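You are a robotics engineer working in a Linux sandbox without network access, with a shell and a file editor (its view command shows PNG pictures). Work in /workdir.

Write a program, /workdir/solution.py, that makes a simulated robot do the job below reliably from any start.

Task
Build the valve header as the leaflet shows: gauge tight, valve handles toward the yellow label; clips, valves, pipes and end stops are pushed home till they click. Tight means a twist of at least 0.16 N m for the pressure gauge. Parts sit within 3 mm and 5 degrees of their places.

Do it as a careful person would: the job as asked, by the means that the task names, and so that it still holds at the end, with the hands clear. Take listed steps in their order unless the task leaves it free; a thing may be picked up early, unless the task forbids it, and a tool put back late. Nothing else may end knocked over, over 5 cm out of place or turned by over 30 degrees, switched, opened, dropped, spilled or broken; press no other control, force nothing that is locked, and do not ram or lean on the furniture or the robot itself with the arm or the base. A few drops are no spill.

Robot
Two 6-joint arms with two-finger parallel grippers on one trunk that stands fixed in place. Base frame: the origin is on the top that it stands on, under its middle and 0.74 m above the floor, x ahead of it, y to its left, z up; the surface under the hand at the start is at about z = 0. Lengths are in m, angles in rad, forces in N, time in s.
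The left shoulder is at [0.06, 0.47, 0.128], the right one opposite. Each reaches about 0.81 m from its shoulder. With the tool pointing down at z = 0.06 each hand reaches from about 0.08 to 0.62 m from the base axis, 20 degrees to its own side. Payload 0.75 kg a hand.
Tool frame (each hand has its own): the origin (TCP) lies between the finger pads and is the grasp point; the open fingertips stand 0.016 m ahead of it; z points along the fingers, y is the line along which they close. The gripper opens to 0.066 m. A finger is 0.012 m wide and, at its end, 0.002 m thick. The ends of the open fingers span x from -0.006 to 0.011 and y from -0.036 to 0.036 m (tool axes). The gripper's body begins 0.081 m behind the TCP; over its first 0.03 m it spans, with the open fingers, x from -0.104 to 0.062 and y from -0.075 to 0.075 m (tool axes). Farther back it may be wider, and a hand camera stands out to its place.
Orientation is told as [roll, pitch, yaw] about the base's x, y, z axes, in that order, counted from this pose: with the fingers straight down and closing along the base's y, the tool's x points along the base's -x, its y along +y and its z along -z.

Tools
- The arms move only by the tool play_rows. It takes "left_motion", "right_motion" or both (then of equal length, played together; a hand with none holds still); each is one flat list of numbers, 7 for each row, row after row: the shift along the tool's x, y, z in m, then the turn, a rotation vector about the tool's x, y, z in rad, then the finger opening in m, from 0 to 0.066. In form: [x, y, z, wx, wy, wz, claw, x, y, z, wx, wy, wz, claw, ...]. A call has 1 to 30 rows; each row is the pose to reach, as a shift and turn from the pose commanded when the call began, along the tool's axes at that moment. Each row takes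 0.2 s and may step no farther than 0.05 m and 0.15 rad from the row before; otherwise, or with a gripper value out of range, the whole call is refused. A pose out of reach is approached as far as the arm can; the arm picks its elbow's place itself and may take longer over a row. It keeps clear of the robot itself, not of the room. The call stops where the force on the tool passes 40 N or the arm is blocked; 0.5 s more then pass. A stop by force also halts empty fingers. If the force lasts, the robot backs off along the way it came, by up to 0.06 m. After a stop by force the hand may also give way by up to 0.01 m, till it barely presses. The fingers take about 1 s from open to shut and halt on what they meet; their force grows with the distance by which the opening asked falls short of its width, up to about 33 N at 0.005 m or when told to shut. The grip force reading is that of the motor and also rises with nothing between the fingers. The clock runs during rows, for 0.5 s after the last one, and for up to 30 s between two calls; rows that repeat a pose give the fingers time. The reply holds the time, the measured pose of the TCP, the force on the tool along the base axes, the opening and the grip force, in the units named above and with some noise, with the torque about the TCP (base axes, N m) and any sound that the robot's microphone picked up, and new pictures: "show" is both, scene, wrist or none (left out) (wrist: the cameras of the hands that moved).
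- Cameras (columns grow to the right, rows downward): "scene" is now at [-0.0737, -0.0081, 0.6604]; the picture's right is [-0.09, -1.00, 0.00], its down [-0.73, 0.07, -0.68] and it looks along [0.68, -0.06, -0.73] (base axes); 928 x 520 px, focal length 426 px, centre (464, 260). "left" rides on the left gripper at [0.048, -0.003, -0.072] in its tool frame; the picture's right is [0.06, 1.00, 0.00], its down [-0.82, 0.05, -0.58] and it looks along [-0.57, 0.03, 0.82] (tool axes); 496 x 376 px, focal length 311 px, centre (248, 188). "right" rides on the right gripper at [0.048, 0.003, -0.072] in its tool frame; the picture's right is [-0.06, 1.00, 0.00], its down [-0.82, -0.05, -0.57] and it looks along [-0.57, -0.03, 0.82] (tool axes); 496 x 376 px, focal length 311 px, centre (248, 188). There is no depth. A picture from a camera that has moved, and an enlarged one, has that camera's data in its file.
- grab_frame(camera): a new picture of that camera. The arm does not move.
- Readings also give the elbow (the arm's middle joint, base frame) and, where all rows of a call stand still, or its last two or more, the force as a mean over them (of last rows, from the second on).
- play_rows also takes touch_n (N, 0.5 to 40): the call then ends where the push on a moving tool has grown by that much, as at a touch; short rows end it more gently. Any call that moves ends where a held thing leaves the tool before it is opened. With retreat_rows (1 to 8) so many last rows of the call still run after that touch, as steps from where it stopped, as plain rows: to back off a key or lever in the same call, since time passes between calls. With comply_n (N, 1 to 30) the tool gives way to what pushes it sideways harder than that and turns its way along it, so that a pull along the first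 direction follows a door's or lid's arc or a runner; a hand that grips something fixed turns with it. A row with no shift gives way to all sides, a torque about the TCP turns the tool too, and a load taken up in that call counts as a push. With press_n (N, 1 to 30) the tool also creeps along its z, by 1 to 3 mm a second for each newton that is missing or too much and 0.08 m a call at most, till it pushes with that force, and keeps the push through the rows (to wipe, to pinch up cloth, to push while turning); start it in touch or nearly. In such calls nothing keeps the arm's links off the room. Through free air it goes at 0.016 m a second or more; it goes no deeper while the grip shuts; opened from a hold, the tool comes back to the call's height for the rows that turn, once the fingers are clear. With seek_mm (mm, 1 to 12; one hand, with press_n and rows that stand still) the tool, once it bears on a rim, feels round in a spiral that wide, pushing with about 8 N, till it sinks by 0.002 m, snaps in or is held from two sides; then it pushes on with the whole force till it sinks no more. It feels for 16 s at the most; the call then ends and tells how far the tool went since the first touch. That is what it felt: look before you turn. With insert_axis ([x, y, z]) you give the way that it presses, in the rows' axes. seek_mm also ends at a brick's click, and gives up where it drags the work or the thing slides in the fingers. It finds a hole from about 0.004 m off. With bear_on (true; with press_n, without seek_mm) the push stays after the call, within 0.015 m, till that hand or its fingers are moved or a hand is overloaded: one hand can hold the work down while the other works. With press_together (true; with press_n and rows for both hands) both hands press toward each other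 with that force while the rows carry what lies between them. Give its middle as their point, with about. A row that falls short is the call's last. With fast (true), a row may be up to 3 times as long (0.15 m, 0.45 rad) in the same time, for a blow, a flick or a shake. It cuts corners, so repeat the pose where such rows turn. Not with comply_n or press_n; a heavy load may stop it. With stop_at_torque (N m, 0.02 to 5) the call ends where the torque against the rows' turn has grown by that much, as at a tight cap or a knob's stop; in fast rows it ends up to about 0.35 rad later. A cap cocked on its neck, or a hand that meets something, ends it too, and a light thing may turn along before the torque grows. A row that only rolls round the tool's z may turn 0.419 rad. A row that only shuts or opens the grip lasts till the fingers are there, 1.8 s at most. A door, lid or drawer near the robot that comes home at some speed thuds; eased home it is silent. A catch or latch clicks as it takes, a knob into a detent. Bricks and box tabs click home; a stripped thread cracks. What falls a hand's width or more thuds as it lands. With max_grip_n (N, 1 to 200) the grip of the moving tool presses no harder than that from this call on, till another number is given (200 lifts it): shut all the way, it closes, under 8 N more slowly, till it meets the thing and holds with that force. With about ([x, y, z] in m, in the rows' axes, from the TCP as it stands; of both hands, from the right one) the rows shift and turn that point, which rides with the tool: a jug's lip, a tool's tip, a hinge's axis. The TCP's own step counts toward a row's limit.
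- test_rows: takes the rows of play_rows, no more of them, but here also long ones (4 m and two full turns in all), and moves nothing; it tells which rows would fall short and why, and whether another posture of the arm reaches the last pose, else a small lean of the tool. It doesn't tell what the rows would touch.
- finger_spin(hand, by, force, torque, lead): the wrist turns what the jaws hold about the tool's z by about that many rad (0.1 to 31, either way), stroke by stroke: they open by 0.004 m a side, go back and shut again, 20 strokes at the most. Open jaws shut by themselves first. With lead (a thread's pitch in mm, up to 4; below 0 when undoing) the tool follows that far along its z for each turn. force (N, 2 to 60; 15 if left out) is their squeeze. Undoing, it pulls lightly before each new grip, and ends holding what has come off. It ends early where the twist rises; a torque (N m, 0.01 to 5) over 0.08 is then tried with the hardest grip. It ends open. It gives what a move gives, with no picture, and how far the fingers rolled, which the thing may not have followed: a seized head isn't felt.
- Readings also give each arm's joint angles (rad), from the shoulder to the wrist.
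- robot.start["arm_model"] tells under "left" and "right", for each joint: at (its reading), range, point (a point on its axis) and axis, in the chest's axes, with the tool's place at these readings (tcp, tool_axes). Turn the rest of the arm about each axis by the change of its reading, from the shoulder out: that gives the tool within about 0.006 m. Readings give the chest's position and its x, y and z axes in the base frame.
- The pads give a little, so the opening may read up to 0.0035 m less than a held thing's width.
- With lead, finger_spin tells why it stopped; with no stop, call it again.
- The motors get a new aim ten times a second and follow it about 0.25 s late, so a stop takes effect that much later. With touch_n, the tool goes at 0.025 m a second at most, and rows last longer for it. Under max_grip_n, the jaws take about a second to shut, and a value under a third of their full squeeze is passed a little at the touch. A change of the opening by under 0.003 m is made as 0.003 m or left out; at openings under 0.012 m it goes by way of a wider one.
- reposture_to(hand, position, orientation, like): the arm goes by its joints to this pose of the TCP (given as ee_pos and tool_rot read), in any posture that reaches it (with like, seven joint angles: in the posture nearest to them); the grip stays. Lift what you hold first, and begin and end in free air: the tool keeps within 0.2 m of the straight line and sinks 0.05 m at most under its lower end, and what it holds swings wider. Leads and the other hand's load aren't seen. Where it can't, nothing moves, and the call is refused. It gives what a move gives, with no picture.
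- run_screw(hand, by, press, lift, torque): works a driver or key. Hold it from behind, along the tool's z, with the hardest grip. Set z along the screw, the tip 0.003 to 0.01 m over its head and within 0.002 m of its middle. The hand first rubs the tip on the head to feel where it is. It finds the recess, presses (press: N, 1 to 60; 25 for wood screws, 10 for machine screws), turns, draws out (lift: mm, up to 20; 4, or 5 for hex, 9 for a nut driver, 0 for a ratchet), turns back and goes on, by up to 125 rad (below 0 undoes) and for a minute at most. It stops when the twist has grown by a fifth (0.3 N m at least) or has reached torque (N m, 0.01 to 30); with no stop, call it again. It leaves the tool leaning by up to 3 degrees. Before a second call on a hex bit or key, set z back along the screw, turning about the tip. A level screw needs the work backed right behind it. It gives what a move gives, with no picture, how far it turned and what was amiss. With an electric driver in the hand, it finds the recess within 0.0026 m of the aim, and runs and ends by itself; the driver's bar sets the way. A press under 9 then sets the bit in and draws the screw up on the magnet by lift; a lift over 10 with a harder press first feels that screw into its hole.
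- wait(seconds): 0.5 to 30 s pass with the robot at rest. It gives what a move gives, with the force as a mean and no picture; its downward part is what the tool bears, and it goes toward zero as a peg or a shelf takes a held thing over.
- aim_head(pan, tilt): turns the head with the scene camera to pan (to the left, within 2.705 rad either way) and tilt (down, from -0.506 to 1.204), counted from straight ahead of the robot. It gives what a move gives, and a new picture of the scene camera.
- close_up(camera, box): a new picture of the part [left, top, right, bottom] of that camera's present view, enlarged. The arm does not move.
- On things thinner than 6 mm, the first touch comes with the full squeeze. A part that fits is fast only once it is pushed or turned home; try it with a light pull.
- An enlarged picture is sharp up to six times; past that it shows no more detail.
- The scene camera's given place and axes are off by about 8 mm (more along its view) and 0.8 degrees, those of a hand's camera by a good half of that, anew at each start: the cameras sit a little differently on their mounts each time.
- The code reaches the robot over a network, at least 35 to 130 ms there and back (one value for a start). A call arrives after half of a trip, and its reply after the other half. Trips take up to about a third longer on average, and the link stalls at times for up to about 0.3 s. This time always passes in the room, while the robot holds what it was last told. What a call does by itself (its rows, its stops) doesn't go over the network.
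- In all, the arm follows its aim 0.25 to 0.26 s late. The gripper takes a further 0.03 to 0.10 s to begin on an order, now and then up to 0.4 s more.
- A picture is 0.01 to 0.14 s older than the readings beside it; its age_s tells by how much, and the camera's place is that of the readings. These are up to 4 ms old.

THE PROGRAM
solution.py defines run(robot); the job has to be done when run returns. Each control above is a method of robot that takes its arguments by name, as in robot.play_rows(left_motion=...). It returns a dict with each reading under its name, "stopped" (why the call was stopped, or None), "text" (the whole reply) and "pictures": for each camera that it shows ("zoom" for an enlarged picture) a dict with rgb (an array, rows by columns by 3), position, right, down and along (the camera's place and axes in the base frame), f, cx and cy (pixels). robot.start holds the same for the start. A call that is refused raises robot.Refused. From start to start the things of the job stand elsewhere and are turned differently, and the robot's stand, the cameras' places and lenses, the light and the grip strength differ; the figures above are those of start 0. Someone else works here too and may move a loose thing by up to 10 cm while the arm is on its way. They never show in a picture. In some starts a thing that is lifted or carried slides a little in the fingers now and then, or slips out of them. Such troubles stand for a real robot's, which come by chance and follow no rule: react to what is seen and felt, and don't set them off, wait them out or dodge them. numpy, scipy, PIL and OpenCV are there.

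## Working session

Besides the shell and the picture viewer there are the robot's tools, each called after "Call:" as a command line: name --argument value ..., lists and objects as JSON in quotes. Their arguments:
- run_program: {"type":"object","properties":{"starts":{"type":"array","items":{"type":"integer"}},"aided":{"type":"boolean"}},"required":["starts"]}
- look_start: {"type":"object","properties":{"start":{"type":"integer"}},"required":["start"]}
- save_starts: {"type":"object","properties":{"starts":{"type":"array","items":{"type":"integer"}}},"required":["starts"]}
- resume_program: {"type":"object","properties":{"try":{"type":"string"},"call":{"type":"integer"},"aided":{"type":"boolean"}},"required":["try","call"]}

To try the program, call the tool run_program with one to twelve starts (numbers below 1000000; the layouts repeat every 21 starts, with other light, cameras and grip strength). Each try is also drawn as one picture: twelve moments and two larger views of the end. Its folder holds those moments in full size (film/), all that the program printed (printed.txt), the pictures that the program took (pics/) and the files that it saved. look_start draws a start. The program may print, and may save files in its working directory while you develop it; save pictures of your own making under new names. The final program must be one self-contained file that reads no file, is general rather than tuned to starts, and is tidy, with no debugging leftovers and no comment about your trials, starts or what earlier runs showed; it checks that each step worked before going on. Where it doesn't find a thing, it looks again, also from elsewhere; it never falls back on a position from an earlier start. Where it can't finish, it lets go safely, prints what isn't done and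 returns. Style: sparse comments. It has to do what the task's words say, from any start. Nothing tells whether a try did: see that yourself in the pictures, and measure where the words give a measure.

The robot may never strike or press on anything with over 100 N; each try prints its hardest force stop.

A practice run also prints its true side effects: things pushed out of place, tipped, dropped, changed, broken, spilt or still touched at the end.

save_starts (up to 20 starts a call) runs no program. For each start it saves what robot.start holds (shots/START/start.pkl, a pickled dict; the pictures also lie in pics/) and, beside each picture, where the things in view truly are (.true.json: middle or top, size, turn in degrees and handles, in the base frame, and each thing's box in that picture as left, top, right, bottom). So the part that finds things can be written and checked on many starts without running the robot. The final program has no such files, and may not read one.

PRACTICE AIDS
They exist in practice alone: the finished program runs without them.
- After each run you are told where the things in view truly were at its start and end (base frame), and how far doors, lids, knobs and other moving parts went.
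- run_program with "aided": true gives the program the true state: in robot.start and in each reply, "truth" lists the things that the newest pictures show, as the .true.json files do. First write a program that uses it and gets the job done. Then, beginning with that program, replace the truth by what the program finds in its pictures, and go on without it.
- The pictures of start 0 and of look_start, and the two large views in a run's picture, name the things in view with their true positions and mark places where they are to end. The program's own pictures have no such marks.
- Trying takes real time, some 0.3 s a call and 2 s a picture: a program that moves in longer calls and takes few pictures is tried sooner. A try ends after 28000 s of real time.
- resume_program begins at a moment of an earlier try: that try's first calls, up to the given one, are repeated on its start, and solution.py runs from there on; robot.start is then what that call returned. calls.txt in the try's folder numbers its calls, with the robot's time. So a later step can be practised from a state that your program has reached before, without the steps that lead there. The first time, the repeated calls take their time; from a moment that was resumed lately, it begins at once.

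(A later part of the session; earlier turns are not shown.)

```bash
cd /workdir && dev/F 043; for s in 54 56 57; do echo == $s; tail -n 25 runs/043_start$s/printed.txt | cut -c1-220; done; cat dev/tail.py dev/full.py
```

```text
== 043_start54 [55] END t=109 real=176 robot=101
[43] PRINT header: no way on with the header as it is held
[44] PRINT header: no way on with the header as it is held
[45] PRINT header: no way on with the header as it is held
[46] PRINT header: no way on with the header as it is held
[47] PRINT header: no way on with the header as it is held
[48] PRINT header: no way on with the header as it is held
[49] PRINT header: no way on with the header as it is held
[50] PRINT header: no way on with the header as it is held
[51] PRINT header: no way on with the header as it is held
[52] PRINT header: no way on with the header as it is held
[53] PRINT header: no way on with the header as it is held
[54] PRINT header: no way on with the header as it is held
[55] PRINT header: no way on with the header as it is held
[55] DONE
taps: 
== 043_start55 [692] END t=1215 real=1619 robot=1326
[408] NOTE feel white valve False 9
taps: he3 fc1 sc3 ga1 bv3 wv9! wv2 rv1 rp1 wp1 bp1 rs2 ws1 bs1 
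== 043_start56 [99] END t=146 real=393 robot=214
[71] PRINT first clip: the first clip does not lie as thought
[77] PRINT first clip: the first clip cannot be taken as it lies
[79] PRINT first clip: the first clip cannot be taken as it lies
[81] PRINT first clip: the first clip cannot be taken as it lies
[83] PRINT first clip: the first clip cannot be taken as it lies
[85] PRINT first clip: the first clip cannot be taken as it lies
[87] PRINT first clip: the first clip cannot be taken as it lies
[89] PRINT first clip: the first clip cannot be taken as it lies
[91] PRINT first clip: the first clip cannot be taken as it lies
[93] PRINT first clip: the first clip cannot be taken as it lies
[95] PRINT first clip: the first clip cannot be taken as it lies
[97] PRINT first clip: the first clip cannot be taken as it lies
[99] PRINT first clip: the first clip cannot be taken as it lies
[99] DONE
taps: he5 
== 043_start57 [73] END t=102 real=233 robot=124
[47] PRINT header: it does not come up
[51] PRINT header: the header cannot be taken as it lies
[53] PRINT header: the header cannot be taken as it lies
[55] PRINT header: the header cannot be taken as it lies
[57] PRINT header: the header cannot be taken as it lies
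[59] PRINT header: the header cannot be taken as it lies
[61] PRINT header: the header cannot be taken as it lies
[63] PRINT header: the header cannot be taken as it lies
[65] PRINT header: the header cannot be taken as it lies
[67] PRINT header: the header cannot be taken as it lies
[69] PRINT header: the header cannot be taken as it lies
[71] PRINT header: the header cannot be taken as it lies
[73] PRINT header: the header cannot be taken as it lies
[73] DONE
taps: 
== 043_start58 [664] END t=1149 real=1552 robot=1270
[547] PRINT red stop: the red stop does not lie as thought
taps: he1 fc3 sc2 ga1 bv5 wv1 rv2 rp1 wp1 bp1 rs1 ws1 bs3 
== 043_start59 [610] END t=1082 real=1431 robot=1174
[39] PRINT header: the grip on the header missed
taps: he1 fc2 sc1 ga1 bv1 wv1 rv1 rp1 wp1 bp1 rs2 ws1 bs2 
== 043_start61 [632] END t=1119 real=1476 robot=1216
taps: he2 fc2 sc1 ga6 bv1 wv1 rv1 rp2 wp1 bp1 rs1 ws1 bs1 
== 043_start62 [643] END t=1119 real=1454 robot=1140
[364]    ! play_rows stopped in row 8 (right hand): the held thing left the tool; the commanded pose is now the measured one []
[364] PRINT red valve: stopped in row 8 (right hand): the held thing left the tool; the commanded pose is now the measured one
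[374] PRINT red valve: the red valve is not to be seen
taps: he1 fc1 sc1 ga2 bv1 wv1 rv1 rp1 wp1 bp1 rs1 ws2 bs3 
== 54
== 56
== 57


# ======== DEV
import pickle, time, os, traceback, json
np.set_printoptions(precision=1,suppress=True,linewidth=200)
LOGF=open('log.txt','w'); T00=time.time()
def log(*a): print(f'[{PX.n}]',*a,file=LOGF,flush=True)
class Proxy:
    n=0; truth=None; clock=0
    def bind(s,r,n0): s.r=r; s.start=r.start; s.Refused=r.Refused; s.n=n0; s.n0=n0; s.wait_t=0
    def __getattr__(s,k):
        if k.startswith('__') or k=='r': raise AttributeError(k)
        def call(**kw):
            t=time.time(); rep=getattr(s.r,k)(**kw); s.n+=1; s.wait_t+=time.time()-t
            s.clock=rep.get('clock',s.clock)
            if rep.get('truth'): s.truth=rep['truth']
            for cam,pic in (rep.get('pictures') or {}).items():
                name=f'p{s.n:04d}_{cam}.png'; cv2.imwrite(name,np.ascontiguousarray(pic['rgb'][...,::-1]),[cv2.IMWRITE_PNG_COMPRESSION,1]); pic['file']=name; PICS.append({a:b for a,b in pic.items() if a!='rgb'})
            odd=[l for l in rep['text'].splitlines() if l.strip() and not l.startswith(('left_','right_','clock','chest','head pan','left joints','right joints','truth','stopped','stops so far')) and 'pics/' not in l and k not in ('close_up','grab_frame')]
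            if odd or rep['stopped']: log('   !',k,(rep['stopped'] or '')[:110],odd)
            return rep
        return call
    def __reduce__(s): return (getpx,())
def getpx(): return PX
PX=Proxy(); PICS=[]
def draw(view,items,others=None):
    im=np.ascontiguousarray((view.rgb[...,::-1]*255).astype(np.uint8))
    for i,sh in enumerate(items):
        e=Edges(view,sh,others,2000)
        for u,b in zip(e.uv,e.border): cv2.circle(im,tuple((u*8).astype(int)),6,[(0,255,0),(255,0,255)][i%2] if b else (0,160,255),-1,cv2.LINE_AA,3)
    return im
def tru(part):
    th=PX.truth or []
    th=th['things'] if isinstance(th,dict) else th
    c=[t for t in th if part.kind in t['name'] and (part.colour or '') in t['name'] and 'mount' not in t['name'] and 'board' not in t['name']]
    c=sorted(c,key=lambda t:-t['centre'][2] if not(part.home) else norm(np.array(t['centre'])*1e3-part.centre()))[:1]
    return ' '.join(f"true{np.array(t['centre'])*1e3} {t['yaw']} {t['tilt']}" for t in c)
def wrap(cls,name,after=None,before=None):
    f=getattr(cls,name)
    def g(*a,**k):
        b=before(*a,**k) if before else None
        r=f(*a,**k)
        if after: after(r,b,*a,**k)
        return r
    setattr(cls,name,g)
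def D(A,B): v,w=gap(A,B); return f'{v}{w/DEG}'
LAST=[]
wrap(Fit,'__init__',lambda r,b,s,*a,**k:(LAST.append(s),LAST.__delitem__(slice(0,-4))))
def snap(tag,fit):
    for i,v in enumerate(fit.views): cv2.imwrite(f'o{PX.n:04d}_{tag}{i}.jpg',draw(v,[fit.shape.at(fit.T)],fit.others))
wrap(Eyes,'locate',lambda r,b,s,h,*a,**k:(log('  locate',h.name,'%.2f n%d'%(LAST[-1].score,LAST[-1].count),D(b,h.pose())),snap('loc',LAST[-1])),lambda s,h,*a,**k:h.pose())
wrap(Eyes,'calibrate',lambda r,b,s,h,*a:log('lens',h.name,D(lens(h.side),h.lens),h.error[:6]/DEG,h.error[6:9]))
def _spot(r,b,s,view,part,hidden,T=None,*a):
    if T is not None:
        log('  spot',part.name,r is not None and D(T,r))
        if r is not None: cv2.imwrite(f'o{PX.n:04d}_spot.jpg',draw(view,[part.shape.at(r)],hidden))
wrap(Eyes,'spot',_spot)
wrap(Eyes,'check_grip',lambda r,b,s,h,*a:(log('  grip %.2f w%.1f'%(r,h.width),D(inv(b),inv(h.grip)),tru(h.held)),snap('grip',LAST[-1])),lambda s,h,*a:h.grip)
wrap(Eyes,'held_pose',lambda r,b,s,h,spot,*a:(log('  held %.2f'%r[1],'off',r[0][:3,3]-spot,'tilt',r[0][:2,2]/DEG,'yaw %.1f'%(np.arctan2(r[0][1,0],r[0][0,0])/DEG),'dgrip',D(inv(b),inv(h.grip)),tru(h.held)),snap('heldA',LAST[-2]),snap('heldB',LAST[-1])),lambda s,h,*a:h.grip)
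wrap(Planner,'pick',lambda r,b,s:log('plan',s.part.name,r[0].name,'w',r[2],'firm',r[3],'cost %.1f'%s.total,'z',(s.part.T@r[1])[:3,2]*10,'at',s.part.centre(),'%.0fs'%(time.time()-b)),lambda s:time.time())
wrap(Planner,'put',lambda r,b,s,h,f:log(' put',r[2],r[0][:3,3],'z',(r[0]@r[1]@h.grip)[:3,2]*10,'%.0fs'%(time.time()-b)),lambda *a:time.time())
wrap(Hand,'slide',lambda r,b,s,T,*a,**k:log('    slide',D(T,s.pose()),'F',s.force,'load %.1f'%s.load))
wrap(Hand,'jaws',lambda r,b,s,o,**k:log('    jaws',o,'-> %.1f'%s.width,s.reply[s.name+'_finger_force']))
SERVO=open('servo.pkl','wb')
wrap(Hand,'follow',lambda r,b,s,path,*a,**k:(pickle.dump(dict(side=s.side,q0=b[0],c0=b[1],path=np.array(path),cmd=inverse(s.side,s.aim)[0],q=s.q,load=s.load,trim=b[2],force=s.force,held=s.held and s.held.name),SERVO),SERVO.flush()),lambda s,*a,**k:(s.q,inverse(s.side,s.aim)[0],s.trim.copy()))
wrap(Hand,'bear',lambda r,b,s,f:log('    bear',f,D(b,s.pose()),'F',s.force,s.heard),lambda s,f:s.pose())
wrap(Hand,'tap',lambda r,b,s,T,*a:log('    tap',(T-TOOL_[0])[:2,3],'->',((s.pose()-TOOL_[0])@inv(s.grip))[:3,3],'F',s.force))
TOOL_=[0]
wrap(Hand,'wriggle',lambda r,b,s,T,*a:log('    wrig ->',((s.pose()-TOOL_[0])@inv(s.grip))[:3,3],'F',s.force))
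wrap(Job,'sway',lambda r,b,s,c,p:log('NOTE sway',c,r,'%.2f'%LAST[-3+list(COLOURS).index(c)].score,tru(s.bench[c+(' pipe' if s.bench[c+' pipe'].home else ' valve')])))
wrap(Job,'feel',lambda r,b,s,h,tool:log('NOTE feel',h.held.name,bool(r),len(NT)),lambda s,h,tool:(TOOL_.__setitem__(0,tool),NT.clear()))
NT=[]; wrap(Hand,'tap',lambda *a:NT.append(1))
wrap(Hand,'twist',lambda r,b,s,*a:log('    twist %.2f q5 %.2f -> %.2f z %.1f'%(r,b,s.q[5],s.pose()[2,3])),lambda s,*a:s.q[5])
wrap(Eyes,'ends',lambda r,b,s,v,p,*a:p.kind=='valve' and log('  ends',p.name,'%.2f %.2f lead %.2f'%(LAST[-2].score,LAST[-1].score,p.lead),r[:3,2]*10))
wrap(Eyes,'seated',lambda r,b,s,p:(log('NOTE seated',p.name,r,'%.2f %.2f'%(LAST[-2].score,LAST[-1].score),D(b,LAST[-1].T),p.T is not None and tru(p)),snap('seat',LAST[-1])),lambda s,p:p.T)
wrap(Eyes,'inspect',lambda r,b,s,p,poses,h=None:log('  inspect',p.name,len(poses),h and h.name,p.T is not None and (p.centre(),p.T[:3,2]*10)))
def _bench(r,b,s):
    log('mount',s.bench.mount[:3,3],'clutter',[c.c[0] for c in s.bench.clutter])
    for p in s.bench.parts: log(' ',p.name,p.T is not None and (p.centre(),p.T[:3,2]*10))
    cv2.imwrite('o0000_bench.jpg',draw(s.wide,[s.bench.shape()]))
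wrap(Eyes,'find_bench',_bench)
def save(job,tag,extra=None):
    for v in [job.eyes.wide]+[h.wide for h in job.hands]: v.fields={}; v.stuff=v.rgb=v.smooth=v.raw=v.lines=None
    for h in job.hands: h.reply={}
    pickle.dump((PX.n,todict(job),extra),open(f'state{PX.n}.pkl','wb')); log('SAVED',tag,PX.n,tru(job.bench[tag]) if tag in ORDER else '','t=%.0f real=%.0f robot=%.0f'%(PX.clock,time.time()-T00,PX.wait_t))
CL={c.__name__:c for c in (Job,Eyes,Hand,Bench,Part,Shape,View,Grips)}
def todict(o,memo=None):
    memo={} if memo is None else memo
    if id(o) in memo: return memo[id(o)]
    if o is PX: return '<robot>'
    if type(o).__name__ in CL:
        d=memo[id(o)]={'__cls':type(o).__name__}
        d.update({k:todict(v,memo) for k,v in vars(o).items() if k not in ('grips','marks')}); return d
    if isinstance(o,list): l=memo[id(o)]=[]; l+=[todict(v,memo) for v in o]; return l
    return o
def fromdict(o,memo):
    if id(o) in memo: return memo[id(o)]
    if isinstance(o,str) and o=='<robot>': return PX
    if isinstance(o,dict) and '__cls' in o:
        x=memo[id(o)]=object.__new__(CL[o['__cls']]); x.marks=None
        vars(x).update({k:fromdict(v,memo) for k,v in o.items() if k!='__cls'}); return x
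    if isinstance(o,list): l=memo[id(o)]=[]; l+=[fromdict(v,memo) for v in o]; return l
    return o
def load(robot,path):
    robot=getattr(robot,'r',robot)
    n,d,extra=pickle.load(open(path,'rb')); PX.bind(robot,n); job=fromdict(d,{})
    for p,new in zip(job.bench.parts,make_parts()):
        vars(p).update({k:v for k,v in vars(new).items() if k not in vars(p) or k in('shape','skin','rests','twins','middle','radius')})
    job.hands[0].other,job.hands[1].other=job.hands[::-1]
    for o,new in zip([job]+job.hands,[{'failed':[]}]+[dict(astray=False,loaded_reach=655.,span=h.width,firm=True) for h in job.hands]): vars(o).update({k:v for k,v in new.items() if k not in vars(o)})
    JOB.append(job)
    return job,extra
EPI=open('episodes.pkl','wb'); JOB=[]; DEPTH_=[0]
wrap(View,'__init__',lambda r,b,s,pic,gain=1.:setattr(s,'src',({a:b for a,b in pic.items() if a!='rgb'},gain)))
def light(job):
    b=job.bench; cam=lambda v:v and dict(T=v.T,f=v.f,centre=v.centre,size=v.size)
    return dict(board=b.board,mount=b.mount,clutter=[c.arrays for c in b.clutter],parts=[{k:v for k,v in vars(p).items() if k in('T','home','lead','hints','missed','last','set_in','used','failed')} for p in b.parts],
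      hands=[dict({k:v for k,v in vars(h).items() if k not in('robot','other','reply','wide','held')},held=h.held and h.held.name,wide=cam(getattr(h,'wide',None))) for h in job.hands],
      eyes=dict({k:v for k,v in vars(job.eyes).items() if k not in ('robot','bench','hands','wide')},wide=cam(getattr(job.eyes,'wide',None))))
def enc(a):
    if isinstance(a,View): return ('View',a.src,a.T)
    if isinstance(a,Part): return ('Part',a.name)
    if isinstance(a,Hand): return ('Hand',a.name)
    if isinstance(a,Shape): return ('Shape',a.arrays)
    if isinstance(a,dict): return ('Pic',{k:v for k,v in a.items() if k!='rgb'})
    if isinstance(a,(list,tuple)): return ('List',[enc(x) for x in a])
    return ('',a)
def record(name):
    f=getattr(Eyes,name)
    def g(s,*a,**k):
        if DEPTH_[0]: return f(s,*a,**k)
        head=pickle.dumps((light(JOB[0]),[enc(x) for x in a],{n:enc(x) for n,x in k.items()})); i=len(PICS); DEPTH_[0]=1
        try: return f(s,*a,**k)
        finally: DEPTH_[0]=0; pickle.dump(dict(name=name,n=PX.n,head=head,pics=PICS[i:],truth=PX.truth),EPI); EPI.flush()
    setattr(Eyes,name,g)
for name in ('find_bench','calibrate','locate','spot','ends','check_grip','held_pose','inspect','survey','seated','leans'): record(name)
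wrap(Job,'__init__',lambda r,b,s,*a:JOB.append(s))
class Done(BaseException): pass
def print(*a,**k):
    if k: return __import__('builtins').print(*a,**k)
    log('PRINT',*a); FAULTS.append(a)
    if len(FAULTS)>MAXF: raise Done
FAULTS=[]; MAXF=12
def run(robot):
    PX.bind(robot,0)
    try: main(PX)
    except Done: log('DONE')
    except Exception: s=traceback.format_exc(); log(s); print(s[-200:],flush=True)
    log('END t=%.0f real=%.0f robot=%.0f'%(PX.clock,time.time()-T00,PX.wait_t))
def finish(job):
    for name in ORDER:
        part=job.bench[name]
        if not part.home:
            job.persist(job.install,name,20); save(job,name)
    for name in ORDER[-3:]: job.persist(job.upright,name,4)
def main(robot):
    job=Job(robot); job.prepare(); save(job,'prep'); finish(job)
```

```bash
cd /workdir && echo == 54; grep -v "^\[[0-9]*\]   \(red\|white\|blue\)" runs/043_start54/log.txt | cut -c1-200 | sed -n 1,200p | grep -A40 "SAVED prep" | head -50; echo == 57; grep -A45 "SAVED prep" runs/043_start57/log.txt | cut -c1-200
```

```text
== 54
[32] SAVED prep 32  t=60 real=108 robot=47
[32] plan header right w 15.8 firm True cost 33.3 z [ 8.4  3.6 -4. ] at [616.7   5.5  30.4] 2s
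[34]   locate right 0.08 n45 [0.2 0.6 0.5][ 0.1 -0.   0.1]
[35]   spot header [-1.5  0.  -2.7][ 0.4 -0.3  0.2]
[36]     slide [ 0.8 -1.1  1.8][-0.   0.3 -0. ] F [-4.1 -3.5  0.5] load 0.0
[37]   locate right 0.11 n20 [-0.2  1.   0.3][ 0.1 -0.1  0.1]
[38]   spot header [-0.  -0.2 -0.2][ 0.  -0.4  0.1]
[39]     slide [-0.2  1.6  1.1][-0.2 -0.2  0.1] F [ 3.3  3.2 -1.8] load 0.0
[40]     jaws 0 -> 15.4 32.7
[41]     slide [-6.3  7.6 -1.6][-0.1  0.4  1.1] F [-0.9  1.3 -0.3] load 0.0
[42]     slide [ 1.7 -1.1 -0.2][ 0.4 -0.3 -0.2] F [ 4.1  2.2 -7.8] load 5.3
[43]   grip 0.37 w15.4 [-2.8 -0.3  0.9][-1.2 -0.  -0.6] true[ 585. -136.   76.] -95.0 0
[43] PRINT header: no way on with the header as it is held
[44] PRINT header: no way on with the header as it is held
[45] PRINT header: no way on with the header as it is held
[46] PRINT header: no way on with the header as it is held
[47] PRINT header: no way on with the header as it is held
[48] PRINT header: no way on with the header as it is held
[49] PRINT header: no way on with the header as it is held
[50] PRINT header: no way on with the header as it is held
[51] PRINT header: no way on with the header as it is held
[52] PRINT header: no way on with the header as it is held
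[53] PRINT header: no way on with the header as it is held
[54] PRINT header: no way on with the header as it is held
[55] PRINT header: no way on with the header as it is held
[55] DONE
[55] END t=109 real=176 robot=101
== 57
[30] SAVED prep 30  t=62 real=103 robot=47
[30] plan header right w 15.8 firm True cost 23.5 z [ 6.7  1.6 -7.2] at [559.7  -5.3  31. ] 1s
[33]   locate right 0.30 n176 [ 1.2 -2.2 -2.8][-0.1  0.  -0.6]
[34]   spot header [ 4.1 -1.6 -2.3][ 1.1 -1.2  0.5]
[35]     slide [-0.2 -0.2  0.3][ 0.2 -0.1  0.2] F [4.8 6.6 0.9] load 0.0
[36]   locate right 0.23 n65 [-1.1  1.3 -0.9][ 0.1 -0.1 -0. ]
[37]   spot header [ 0.1  0.3 -1.9][-0.3  0.4 -0.2]
[38]     slide [-2.4 -0.6  0.3][0.  0.1 0. ] F [-6.4 -7.7 -2. ] load 0.0
[39]     slide [ 0.4 -0.2  1. ][-0.3 -0.  -0.1] F [-9.5 -9.1 -1.1] load 0.0
[40]     jaws 0 -> 15.2 32.6
[41]     slide [-0.   0.5  0.3][ 0.3  0.1 -0.1] F [-5.4 -2.9  0. ] load 0.0
[42]     slide [  0.   -0.1 -23.6][-1.7  1.1  0.4] F [ 20.7  23.6 -13. ] load 5.3
[43]    ! play_rows stopped in row 5 (right hand): the force on the tool passed its limit at 40 N (the readings are from after the []
[44]     slide [ 1.1 -0.7 -0.4][-0.2 -0.3  0.1] F [ 0.6  2.  -0.7] load 5.3
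[45]     jaws 28.7 -> 29.2 0.1
[46]     slide [ -4.4  -1.5 -17.2][-1.   1.4 -0.1] F [ 3.7  4.  -1. ] load 0.0
[47] PRINT header: it does not come up
[51] PRINT header: the header cannot be taken as it lies
[53] PRINT header: the header cannot be taken as it lies
[55] PRINT header: the header cannot be taken as it lies
[57] PRINT header: the header cannot be taken as it lies
[59] PRINT header: the header cannot be taken as it lies
[61] PRINT header: the header cannot be taken as it lies
[63] PRINT header: the header cannot be taken as it lies
[65] PRINT header: the header cannot be taken as it lies
[67] PRINT header: the header cannot be taken as it lies
[69] PRINT header: the header cannot be taken as it lies
[71] PRINT header: the header cannot be taken as it lies
[73] PRINT header: the header cannot be taken as it lies
[73] DONE
[73] END t=102 real=233 robot=124
```

```bash
cd /workdir && cat src/f_hand.py src/d_arm.py
```

```text
# ---------------------------------------------------------------- one arm

SAG = np.array([0, 45, 23, 90, 60, 0]) * 1e-3
PLAY = np.array([5, 7, 7, 2.5, 2.6, 8]) * 1e-3
RUB = np.array([0, .26, .25, 0, 0, 0])
STIFFNESS = np.array([150, 195, 215, 50, 70, 15]) * 1e3
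HEAVY = 3.
WRIST_DRAG, TIGHT = .16, .42
MIDDLE = np.array([425., 0, 14])


class Trouble(Exception):
    """A step went wrong and has to be looked at anew."""


class Blocked(Trouble):
    """No grip on a part leads to its place."""


def park_pose(side):
    return pose([350, -540 * side, 270], DOWN)


class Hand:
    """One arm. Joint angles are as read, poses are true ones, by what the hand camera has shown."""

    def __init__(self, robot, side):
        self.robot, self.side = robot, side
        self.name = 'left' if side == LEFT else 'right'
        self.take(robot.start)
        self.aim, self.opening = self.read, OPEN
        self.lens, self.gain = lens(side), 1.
        self.trim = np.zeros((2, 6))
        self.held, self.grip, self.span, self.firm, self.load = None, None, 0., False, 0.
        self.heard, self.astray, self.loaded_reach = '', False, 655.
        # joint offsets, the bench's shift and turn, and what is left at the tool
        self.error = np.zeros(16)
        self.doubt = np.diag(np.r_[[2 * DEG] * 6, 8, 8, 5, .5 * DEG, [1] * 3, [.35 * DEG] * 3] ** 2)
        self.seen_at = self.q

    def take(self, reply):
        get = lambda key: np.array(reply[f'{self.name}_{key}'], float)
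        self.read = pose(get('ee_pos') * 1e3, Rotation.from_euler('xyz', get('tool_rot')).as_matrix() @ DOWN)
        self.q = inverse(self.side, self.read)[0]
        self.width, self.force, self.torque = float(get('width')) * 1e3, get('force'), get('torque')
        self.reply = reply

    def frames(self, error):
        return shifted(turn(error[9] * Z, MIDDLE), error[6:9]), pose(error[10:13], rot(error[13:]))

    def pose(self, q=None, error=None):
        error = self.error if error is None else error
        world, tool = self.frames(error)
        return world @ forward(self.side, (self.q if q is None else q) + error[:6]) @ tool

    def solve(self, T):
        """Joint angles for tool poses, and the room that is left to the limits (below 0 is out of reach)."""
        world, tool = self.frames(self.error)
        q, short = inverse(self.side, inv(world) @ T @ inv(tool))
        q = q - self.error[:6]
        q[..., 3::2] = (q[..., 3::2] + PI) % (2 * PI) - PI
        return q, np.minimum(q - LOW, HIGH - q).min(-1) - short / 100

    def points(self, q, opening):
        return apply(self.frames(self.error)[0], arm_points(self.side, q + self.error[:6], opening))

    def shape(self, T=None):
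        T = self.pose() if T is None else T
        _, wrist, elbow = links(self.side, self.q + self.error[:6])
        arm = [rod(32, -20, norm(b - a), BLACK, a, unit(b - a)) for a, b in ((wrist, elbow), (elbow, shoulder(self.side)))]
        return (finger_shape(self.width) + GRIPPER).at(T) + Shape(arm)

    def slope(self, q):
        T = self.pose(q)
        return np.array([np.r_[gap(T, self.pose(q, self.error + e))] for e in 1e-5 * np.eye(16)]).T * 1e5

    def leeway(self):
        """How far the tool may be from where it is thought to be, after the way since the last look."""
        fade = np.exp(-norm(self.q - self.seen_at) / 1.5)
        self.seen_at = self.q
        self.error[10:] *= fade
        keep = np.r_[np.ones(10), np.full(6, fade)]
        self.doubt = self.doubt * np.outer(keep, keep) + np.diag((1 - keep ** 2) * np.r_[np.zeros(10), [1] * 3, [.35 * DEG] * 3] ** 2)
        H = self.slope(self.q)
        return np.linalg.cholesky(H @ self.doubt @ H.T + np.diag([.5] * 3 + [.2 * DEG] * 3) ** 2)

    def correct(self, T, cov):
        for _ in range(2):
            H = self.slope(self.q)
            K = self.doubt @ H.T @ np.linalg.inv(H @ self.doubt @ H.T + cov)
            if _ == 0:
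                before = self.error
            self.error = before + K @ (np.r_[gap(self.pose(), T)] + H @ (self.error - before))
        self.doubt = self.doubt - K @ H @ self.doubt

    def command(self, q, way, force):
        """What to ask of the soft joints so that they come to q, going this way and exerting this force."""
        T = forward(self.side, q[:, None] + 1e-4 * np.eye(7, 6, -1))
        tip, body = T[..., :3, 3], T[..., 2, 3] - 100 * T[..., 2, 2]
        lever = (body[:, :1] - body[:, 1:]) * 10
        torque = np.einsum('nji,ni->nj', (tip[:, 1:] - tip[:, :1]) * 1e4, np.broadcast_to(force + self.load * Z, (len(q), 3)))
        trim = self.trim.mean(0) + way * (self.trim[1] - self.trim[0]) / 2
        twist = torque / STIFFNESS - SAG * lever
        return q + twist + way * (PLAY + RUB * np.abs(twist)) + trim

    def send(self, aims, opening=None, **options):
        """Plays commanded poses; tells why the robot stopped, if it did."""
        self.opening = self.opening if opening is None else float(np.clip(opening, 0, OPEN))
        rows, last = [], self.aim
        for T in aims:
            v, w = gap(last, T)
            n = int(max(norm(v) / 48, norm(w) / .145)) + 1
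            rows += [blend(last, T, i / n) for i in range(1, n)] + [T]
            last = T
        for i in range(0, len(rows), 30):
            steps = [inv(self.aim) @ T for T in rows[i:i + 30]]
            motion = [float(v) for D in steps for v in (*D[:3, 3] / 1e3, *rotvec(D), self.opening / 1e3)]
            reply = self.robot.play_rows(**{self.name + '_motion': motion}, **options)
            self.take(reply)
            self.heard += str(reply.get('heard', ''))
            self.aim = rows[i:i + 30][-1]
            why = reply['stopped'] or next((key for key in reply if 'out of reach' in key), None)
            if why:
                if 'left the tool' in why:
                    self.lose()
                self.aim, self.astray = self.pushing(0), True
                return why

    def follow(self, path, opening=None, learn=True, **options):
        """Goes along joint angles and leaves the joints at rest in the middle of their friction."""
        path = np.array(path)
        steps = np.diff(np.vstack([self.q, path]), axis=0)
        way = np.zeros_like(steps)
        for i, step in enumerate(steps):
            way[i] = np.where(np.abs(step) > 2e-4, np.sign(step), way[i - 1])
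        moved = np.abs(path - self.q).max(0) > 4e-4
        way *= moved
        self.trim *= np.exp(-np.abs(steps).sum(0).max() / 2)
        rows = np.vstack([path, path[-1], path[-1]]), np.vstack([way, way[-1], 0 * way[-1]])
        why = self.send(forward(self.side, self.command(*rows, np.zeros(3))), opening, **options)
        if why:
            raise Trouble(why)
        if learn:
            miss = np.clip(path[-1] - self.q, -.012, .012) * moved
            self.trim += miss * np.where(way[-1] == np.array([[-1], [1]]), .6, .3)

    def straight(self, T, step):
        """Joint angles along the straight line to a pose, or None."""
        start = self.pose()
        v, w = gap(start, T)
        n = int(max(norm(v) / step, norm(w) * 250 / step)) + 1
        q, room = self.solve(np.array([blend(start, T, i / n) for i in range(n + 1)]))
        if room.min() > min(room[0], 0) - .05 and np.abs(np.diff(q, axis=0)).max() < 1:
            return q[1:]

    def can_slide(self, T):
        return self.straight(T, 10) is not None

    def slide(self, T, step, **options):
        path = self.straight(T, step)
        if path is None:
            raise Trouble('out of reach')
        self.follow(path, **options)

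    def reach(self, T, step, within=1.5):
        """Slides to a pose, and once more if the joints came to rest beside it; tells how far off they are."""
        for _ in range(2):
            self.slide(T, step)
            off = norm((T - self.pose())[:3, 3])
            if off < within:
                break
        return off

    def pushing(self, force):
        """The command with which the arm, where it stands, pushes straight down with a force."""
        lever = jacobian(self.side, self.q)[2]
        way = -np.sign(lever * force) * (np.abs(lever) > 30)
        return forward(self.side, self.command(self.q[None], way, -force * Z)[0])

    def bear(self, force):
        return self.send([self.pushing(force)] * 2)

    def tap(self, T, top, soft):
        """Goes up to a height, over a pose and slowly down; the last soft mm so as to push nothing aside."""
        here = self.pose()
        up = [shifted(here, (top - here[2, 3]) * s * Z) for s in (.5, 1)]
        down = [shifted(T, z * Z) for z in np.linspace(top - T[2, 3], soft, int((top - T[2, 3] - soft) / 1.5) + 2)]
        path = self.solve(np.array(up + down[:1] + down))[0]
        lever = jacobian(self.side, path[-1])[2]
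        give = lever / STIFFNESS / (lever @ (lever / STIFFNESS))
        self.follow(np.vstack([path, path[-1] - np.outer(np.arange(1.5, soft + 1, 1.5), give)]), learn=False)

    def wriggle(self, T, about):
        """Turns the tool to and fro about an upright line while it sways a little along y."""
        poses = [turn(3 * DEG * np.sin(3 * a) * Z, about) @ shifted(T, np.sin(a) * Y) for a in np.linspace(0, 2 * PI, 13)[1:]]
        self.follow(self.solve(np.array(poses))[0], learn=False)

    def twist(self, by):
        """Rolls the tool clockwise till it meets a firm twist; tells by how much the twist has grown."""
        felt = lambda: -self.torque @ self.read[:3, 2]
        self.send([self.aim @ turn(.1 * Z)])
        left = by - .1
        while left > .01:
            step = min(left, .03 if felt() > WRIST_DRAG + .1 else .6)
            self.send([self.aim @ turn(step * s * Z) for s in np.linspace(0, 1, int(step / .11) + 2)[1:]], stop_at_torque=.45)
            left -= step
            if felt() > WRIST_DRAG + TIGHT:
                break
        return felt() - WRIST_DRAG

    def raised(self, q, by):
        """Joint angles with the tool higher by so much, and nearer to the shoulder if need be."""
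        T = self.pose(q)
        for inward in (0, .3, .7, 1.2):
            up, room = self.solve(shifted(T, by * (Z + inward * unit((shoulder(self.side) - T[:3, 3]) * [1, 1, 0]))))
            if room > 0 and np.abs(up - q).max() < 1.2 and up[2] > (BENT if self.load > HEAVY else min(q[2] - .05, .8)):
                return up
        return q - np.array([0, by / 500, 0, 0, 0, 0])

    def rise(self, by):
        self.follow(np.linspace(self.q, self.raised(self.q, by), int(by / 5) + 2)[1:])

    def lift(self, height):
        """Goes up by so much; tells whether it got there."""
        T = shifted(self.pose(), height * Z)
        for _ in range(2):
            try:
                self.slide(T, 8) if self.can_slide(T) else self.rise(T[2, 3] - self.pose()[2, 3])
            except Trouble:
                return False
            if self.pose()[2, 3] > T[2, 3] - 5:
                return True

    def jaws(self, opening, **options):
        why = self.send([self.aim] * 2, opening, **options)
        if why:
            raise Trouble(why)

    def parked(self):
        return norm((self.pose() - park_pose(self.side))[:3, 3]) < 60

    def lose(self):
        if self.held is not None:
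            self.held.T = self.held.last = None
        self.held, self.load = None, 0.

    def rest_at(self, q):
        """Goes to joint angles that lie in free air, which also makes sure of the commanded pose."""
        self.trim[:] = 0
        q = self.command(q[None], 0, 0)[0]
        self.aim, self.astray = forward(self.side, q), False
        turns = Rotation.from_matrix(self.aim[:3, :3] @ DOWN).as_euler('xyz')
        self.take(self.robot.reposture_to(hand=self.name, position=list(self.aim[:3, 3] / 1e3), orientation=list(turns),
                                          like=list(np.insert(q, 2, 0))))

    def view(self, around=None, radius=0):
        """A picture by the hand camera, enlarged on a ball if one is given."""
        if around is None:
            picture = self.robot.grab_frame(camera=self.name)['pictures'][self.name]
        else:
            picture = enlarge(self.robot, self.name, self.pose() @ self.lens, self.wide, around, radius, 3)
        view = View(picture, self.gain)
        self.q = inverse(self.side, view.told @ inv(lens(self.side)))[0]
        view.T = self.pose() @ self.lens
        return view


def enlarge(robot, camera, T, wide, around, radius, most):
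    L = apply(inv(T), around)
    centre = wide.centre + wide.f * L[:2] / L[2]
    half = wide.size / 2 * np.clip(2 * radius * wide.f / L[2] / wide.size[1], 1 / most, 1)
    centre = np.clip(centre, half, wide.size - half)
    return robot.close_up(camera=camera, box=[int(round(v)) for v in np.r_[centre - half, centre + half]])['pictures']['zoom']


# ---------------------------------------------------------------- arm model

LEFT, RIGHT = -1, 1
BENT = 1.02
LOW = np.array([-3., -1.78, .26, -3., .22, -3.])
HIGH = np.array([3., 1.19, 3.1, 3., 2.1, 3.])
FLANGE = np.array([[0, 0, 1.], [0, 1, 0], [-1, 0, 0]])
DOWN = np.diag([-1., 1, -1])
UPPER, FORE, TOOL = np.array([60., 0, 300]), 300., 199.7
OPEN = 66.


def shoulder(side):
    return np.array([60., -470 * side, 128])


def stretch(side, p):
    return np.linalg.norm((p - shoulder(side))[..., :2], axis=-1)


def spin(axis, a):
    R = np.zeros(np.shape(a) + (3, 3))
    i, j = (axis + 1) % 3, (axis + 2) % 3
    R[..., axis, axis] = 1
    R[..., i, i] = R[..., j, j] = np.cos(a)
    R[..., j, i], R[..., i, j] = np.sin(a), -np.sin(a)
    return R


def links(side, q):
    """Tool pose, wrist and elbow for joint angles (one set or many)."""
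    q = np.moveaxis(q, -1, 0)
    A = spin(2, side * q[0]) @ spin(1, q[1])
    B = A @ spin(1, q[2] - PI / 2)
    C = B @ spin(0, side * q[3]) @ spin(1, q[4]) @ spin(0, side * q[5])
    elbow = shoulder(side) + A @ UPPER
    wrist = elbow + B[..., 0] * FORE
    T = np.zeros(C.shape[:-2] + (4, 4))
    T[..., :3, :3], T[..., :3, 3], T[..., 3, 3] = C @ FLANGE, wrist + C[..., 0] * TOOL, 1
    return T, wrist, elbow


def forward(side, q):
    return links(side, q)[0]


def inverse(side, T):
    """Joint angles for tool poses, and by how much the stretched arm falls short."""
    C = T[..., :3, :3] @ FLANGE.T
    w = T[..., :3, 3] - C[..., 0] * TOOL - shoulder(side)
    a, r = np.arctan2(w[..., 1], w[..., 0]), np.hypot(w[..., 0], w[..., 1])
    d, upper = np.hypot(r, w[..., 2]), norm(UPPER)
    up = np.arctan2(w[..., 2], r) + np.arccos(np.clip((upper ** 2 + d ** 2 - FORE ** 2) / (2 * upper * d), -1, 1))
    rise = np.arctan2(w[..., 2] - upper * np.sin(up), r - upper * np.cos(up))
    q1 = PI / 2 - up - np.arctan2(UPPER[0], UPPER[2])
    M = np.swapaxes(spin(2, a) @ spin(1, -rise), -1, -2) @ C
    q = np.stack([side * a, q1, PI / 2 - q1 - rise, side * np.arctan2(M[..., 1, 0], -M[..., 2, 0]),
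                  np.arccos(np.clip(M[..., 0, 0], -1, 1)), side * np.arctan2(M[..., 0, 1], M[..., 0, 2])], -1)
    return q, np.maximum(d - upper - FORE, 0)


def jacobian(side, q):
    T = forward(side, q + 1e-5 * np.eye(7, 6, -1))
    return np.array([np.r_[gap(T[0], t)] for t in T[1:]]).T * 1e5


def lens(side):
    """The hand camera's stated pose in the tool's axes."""
    return pose([48, 3 * side, -72], frame([-.5749, -.0343 * side, .8175], [-.0598 * side, .9982, 0]))


def finger_shape(opening, filled=True):
    s = []
    for a in (-1, 1):
        y = a * opening / 2
        s += [box((-1.9, 7.8), (y, y + 1.37 * a), (12, 15), BLACK),
              slab([-1.9, y, 15], [-21.2, y + 5.4 * a, -38.5], X, 6, (0, -1.2 * a), BLACK),
              slab([7.8, y + 1.37 * a, 15], [16.4, y + 21.2 * a, -28.5], -X, 6, (0, -1.2 * a), BLACK)]
        if filled:
            for b in (6, 14, 24, 36, 50, 66):
                span = (y + a * (.1 * b + 1), y + a * min(1 + .45 * b, 25))
                s.append(box((max(-1 - .36 * b, -25), 7 + .25 * b), span, (15 - b, 7 - 1.15 * b), BLACK))
    return Shape(s)


GRIPPER = Shape([box(20, 75, (-101, -81), BLACK), box((-40, 25), 22, (-135, -101), BLACK), box((44, 60), 8, (-88, -73), BLACK),
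                 box((-115, -40), 21, (-130, -90), BLACK), box(25, 30, (-210, -135), BLACK)])


def hand_balls():
    """Balls that fill the hand: place in the tool's axes, share of the opening along y, radius."""
    out = []
    for s, b in itertools.product((-1, 1), (1, 5, 10, 16, 23, 31, 41, 53, 67, 82)):
        inner, outer = .08 * b, min(1.6 + .45 * b, 26)
        r = (outer - inner) / 2
        for x in np.linspace(max(-2 - .36 * b, -27) + .8 * r, min(8 + .25 * b, 27) - .8 * r, 3):
            out.append((x, s * (inner + r), 15.5 - b, s / 2, r))
    out += [(x, y, -91, 0, 15) for x in (-11, 11) for y in np.linspace(-66, 66, 7)]
    out += [(x, 0, z, 0, r) for x, z, r in ((52, -79, 13), (36, -88, 11), (5, -116, 28), (-25, -116, 28), (-60, -112, 24),
                                            (-93, -108, 30), (0, -148, 34), (0, -175, 36), (0, -200, 44))]
    return np.array(out)


HAND = hand_balls()
RADII = np.r_[HAND[:, 4], [46, 40, 36, 36, 36, 40, 52], [34, 25, 25, 25, 40]]
WARY = np.r_[np.clip((15 - HAND[:, 2]) / 16, 0, 8), [10] * 12]


def hand_points(T, opening):
    P = HAND[:, :3] + np.multiply.outer(opening, np.outer(HAND[:, 3], Y))
    return P @ np.swapaxes(T[..., :3, :3], -1, -2) + T[..., None, :3, 3]


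def arm_points(side, q, opening):
    T, wrist, elbow = links(side, q)
    fore = [wrist + (elbow - wrist) * s for s in np.linspace(1 / 7, 1, 7)]
    along = (spin(2, side * q[..., 0]) @ spin(1, q[..., 1]))[..., 2]
    upper = [shoulder(side) + along * s for s in (90, 135, 180, 225, 280)]
    return np.concatenate([hand_points(T, opening), np.stack(fore + upper, -2)], -2)
```

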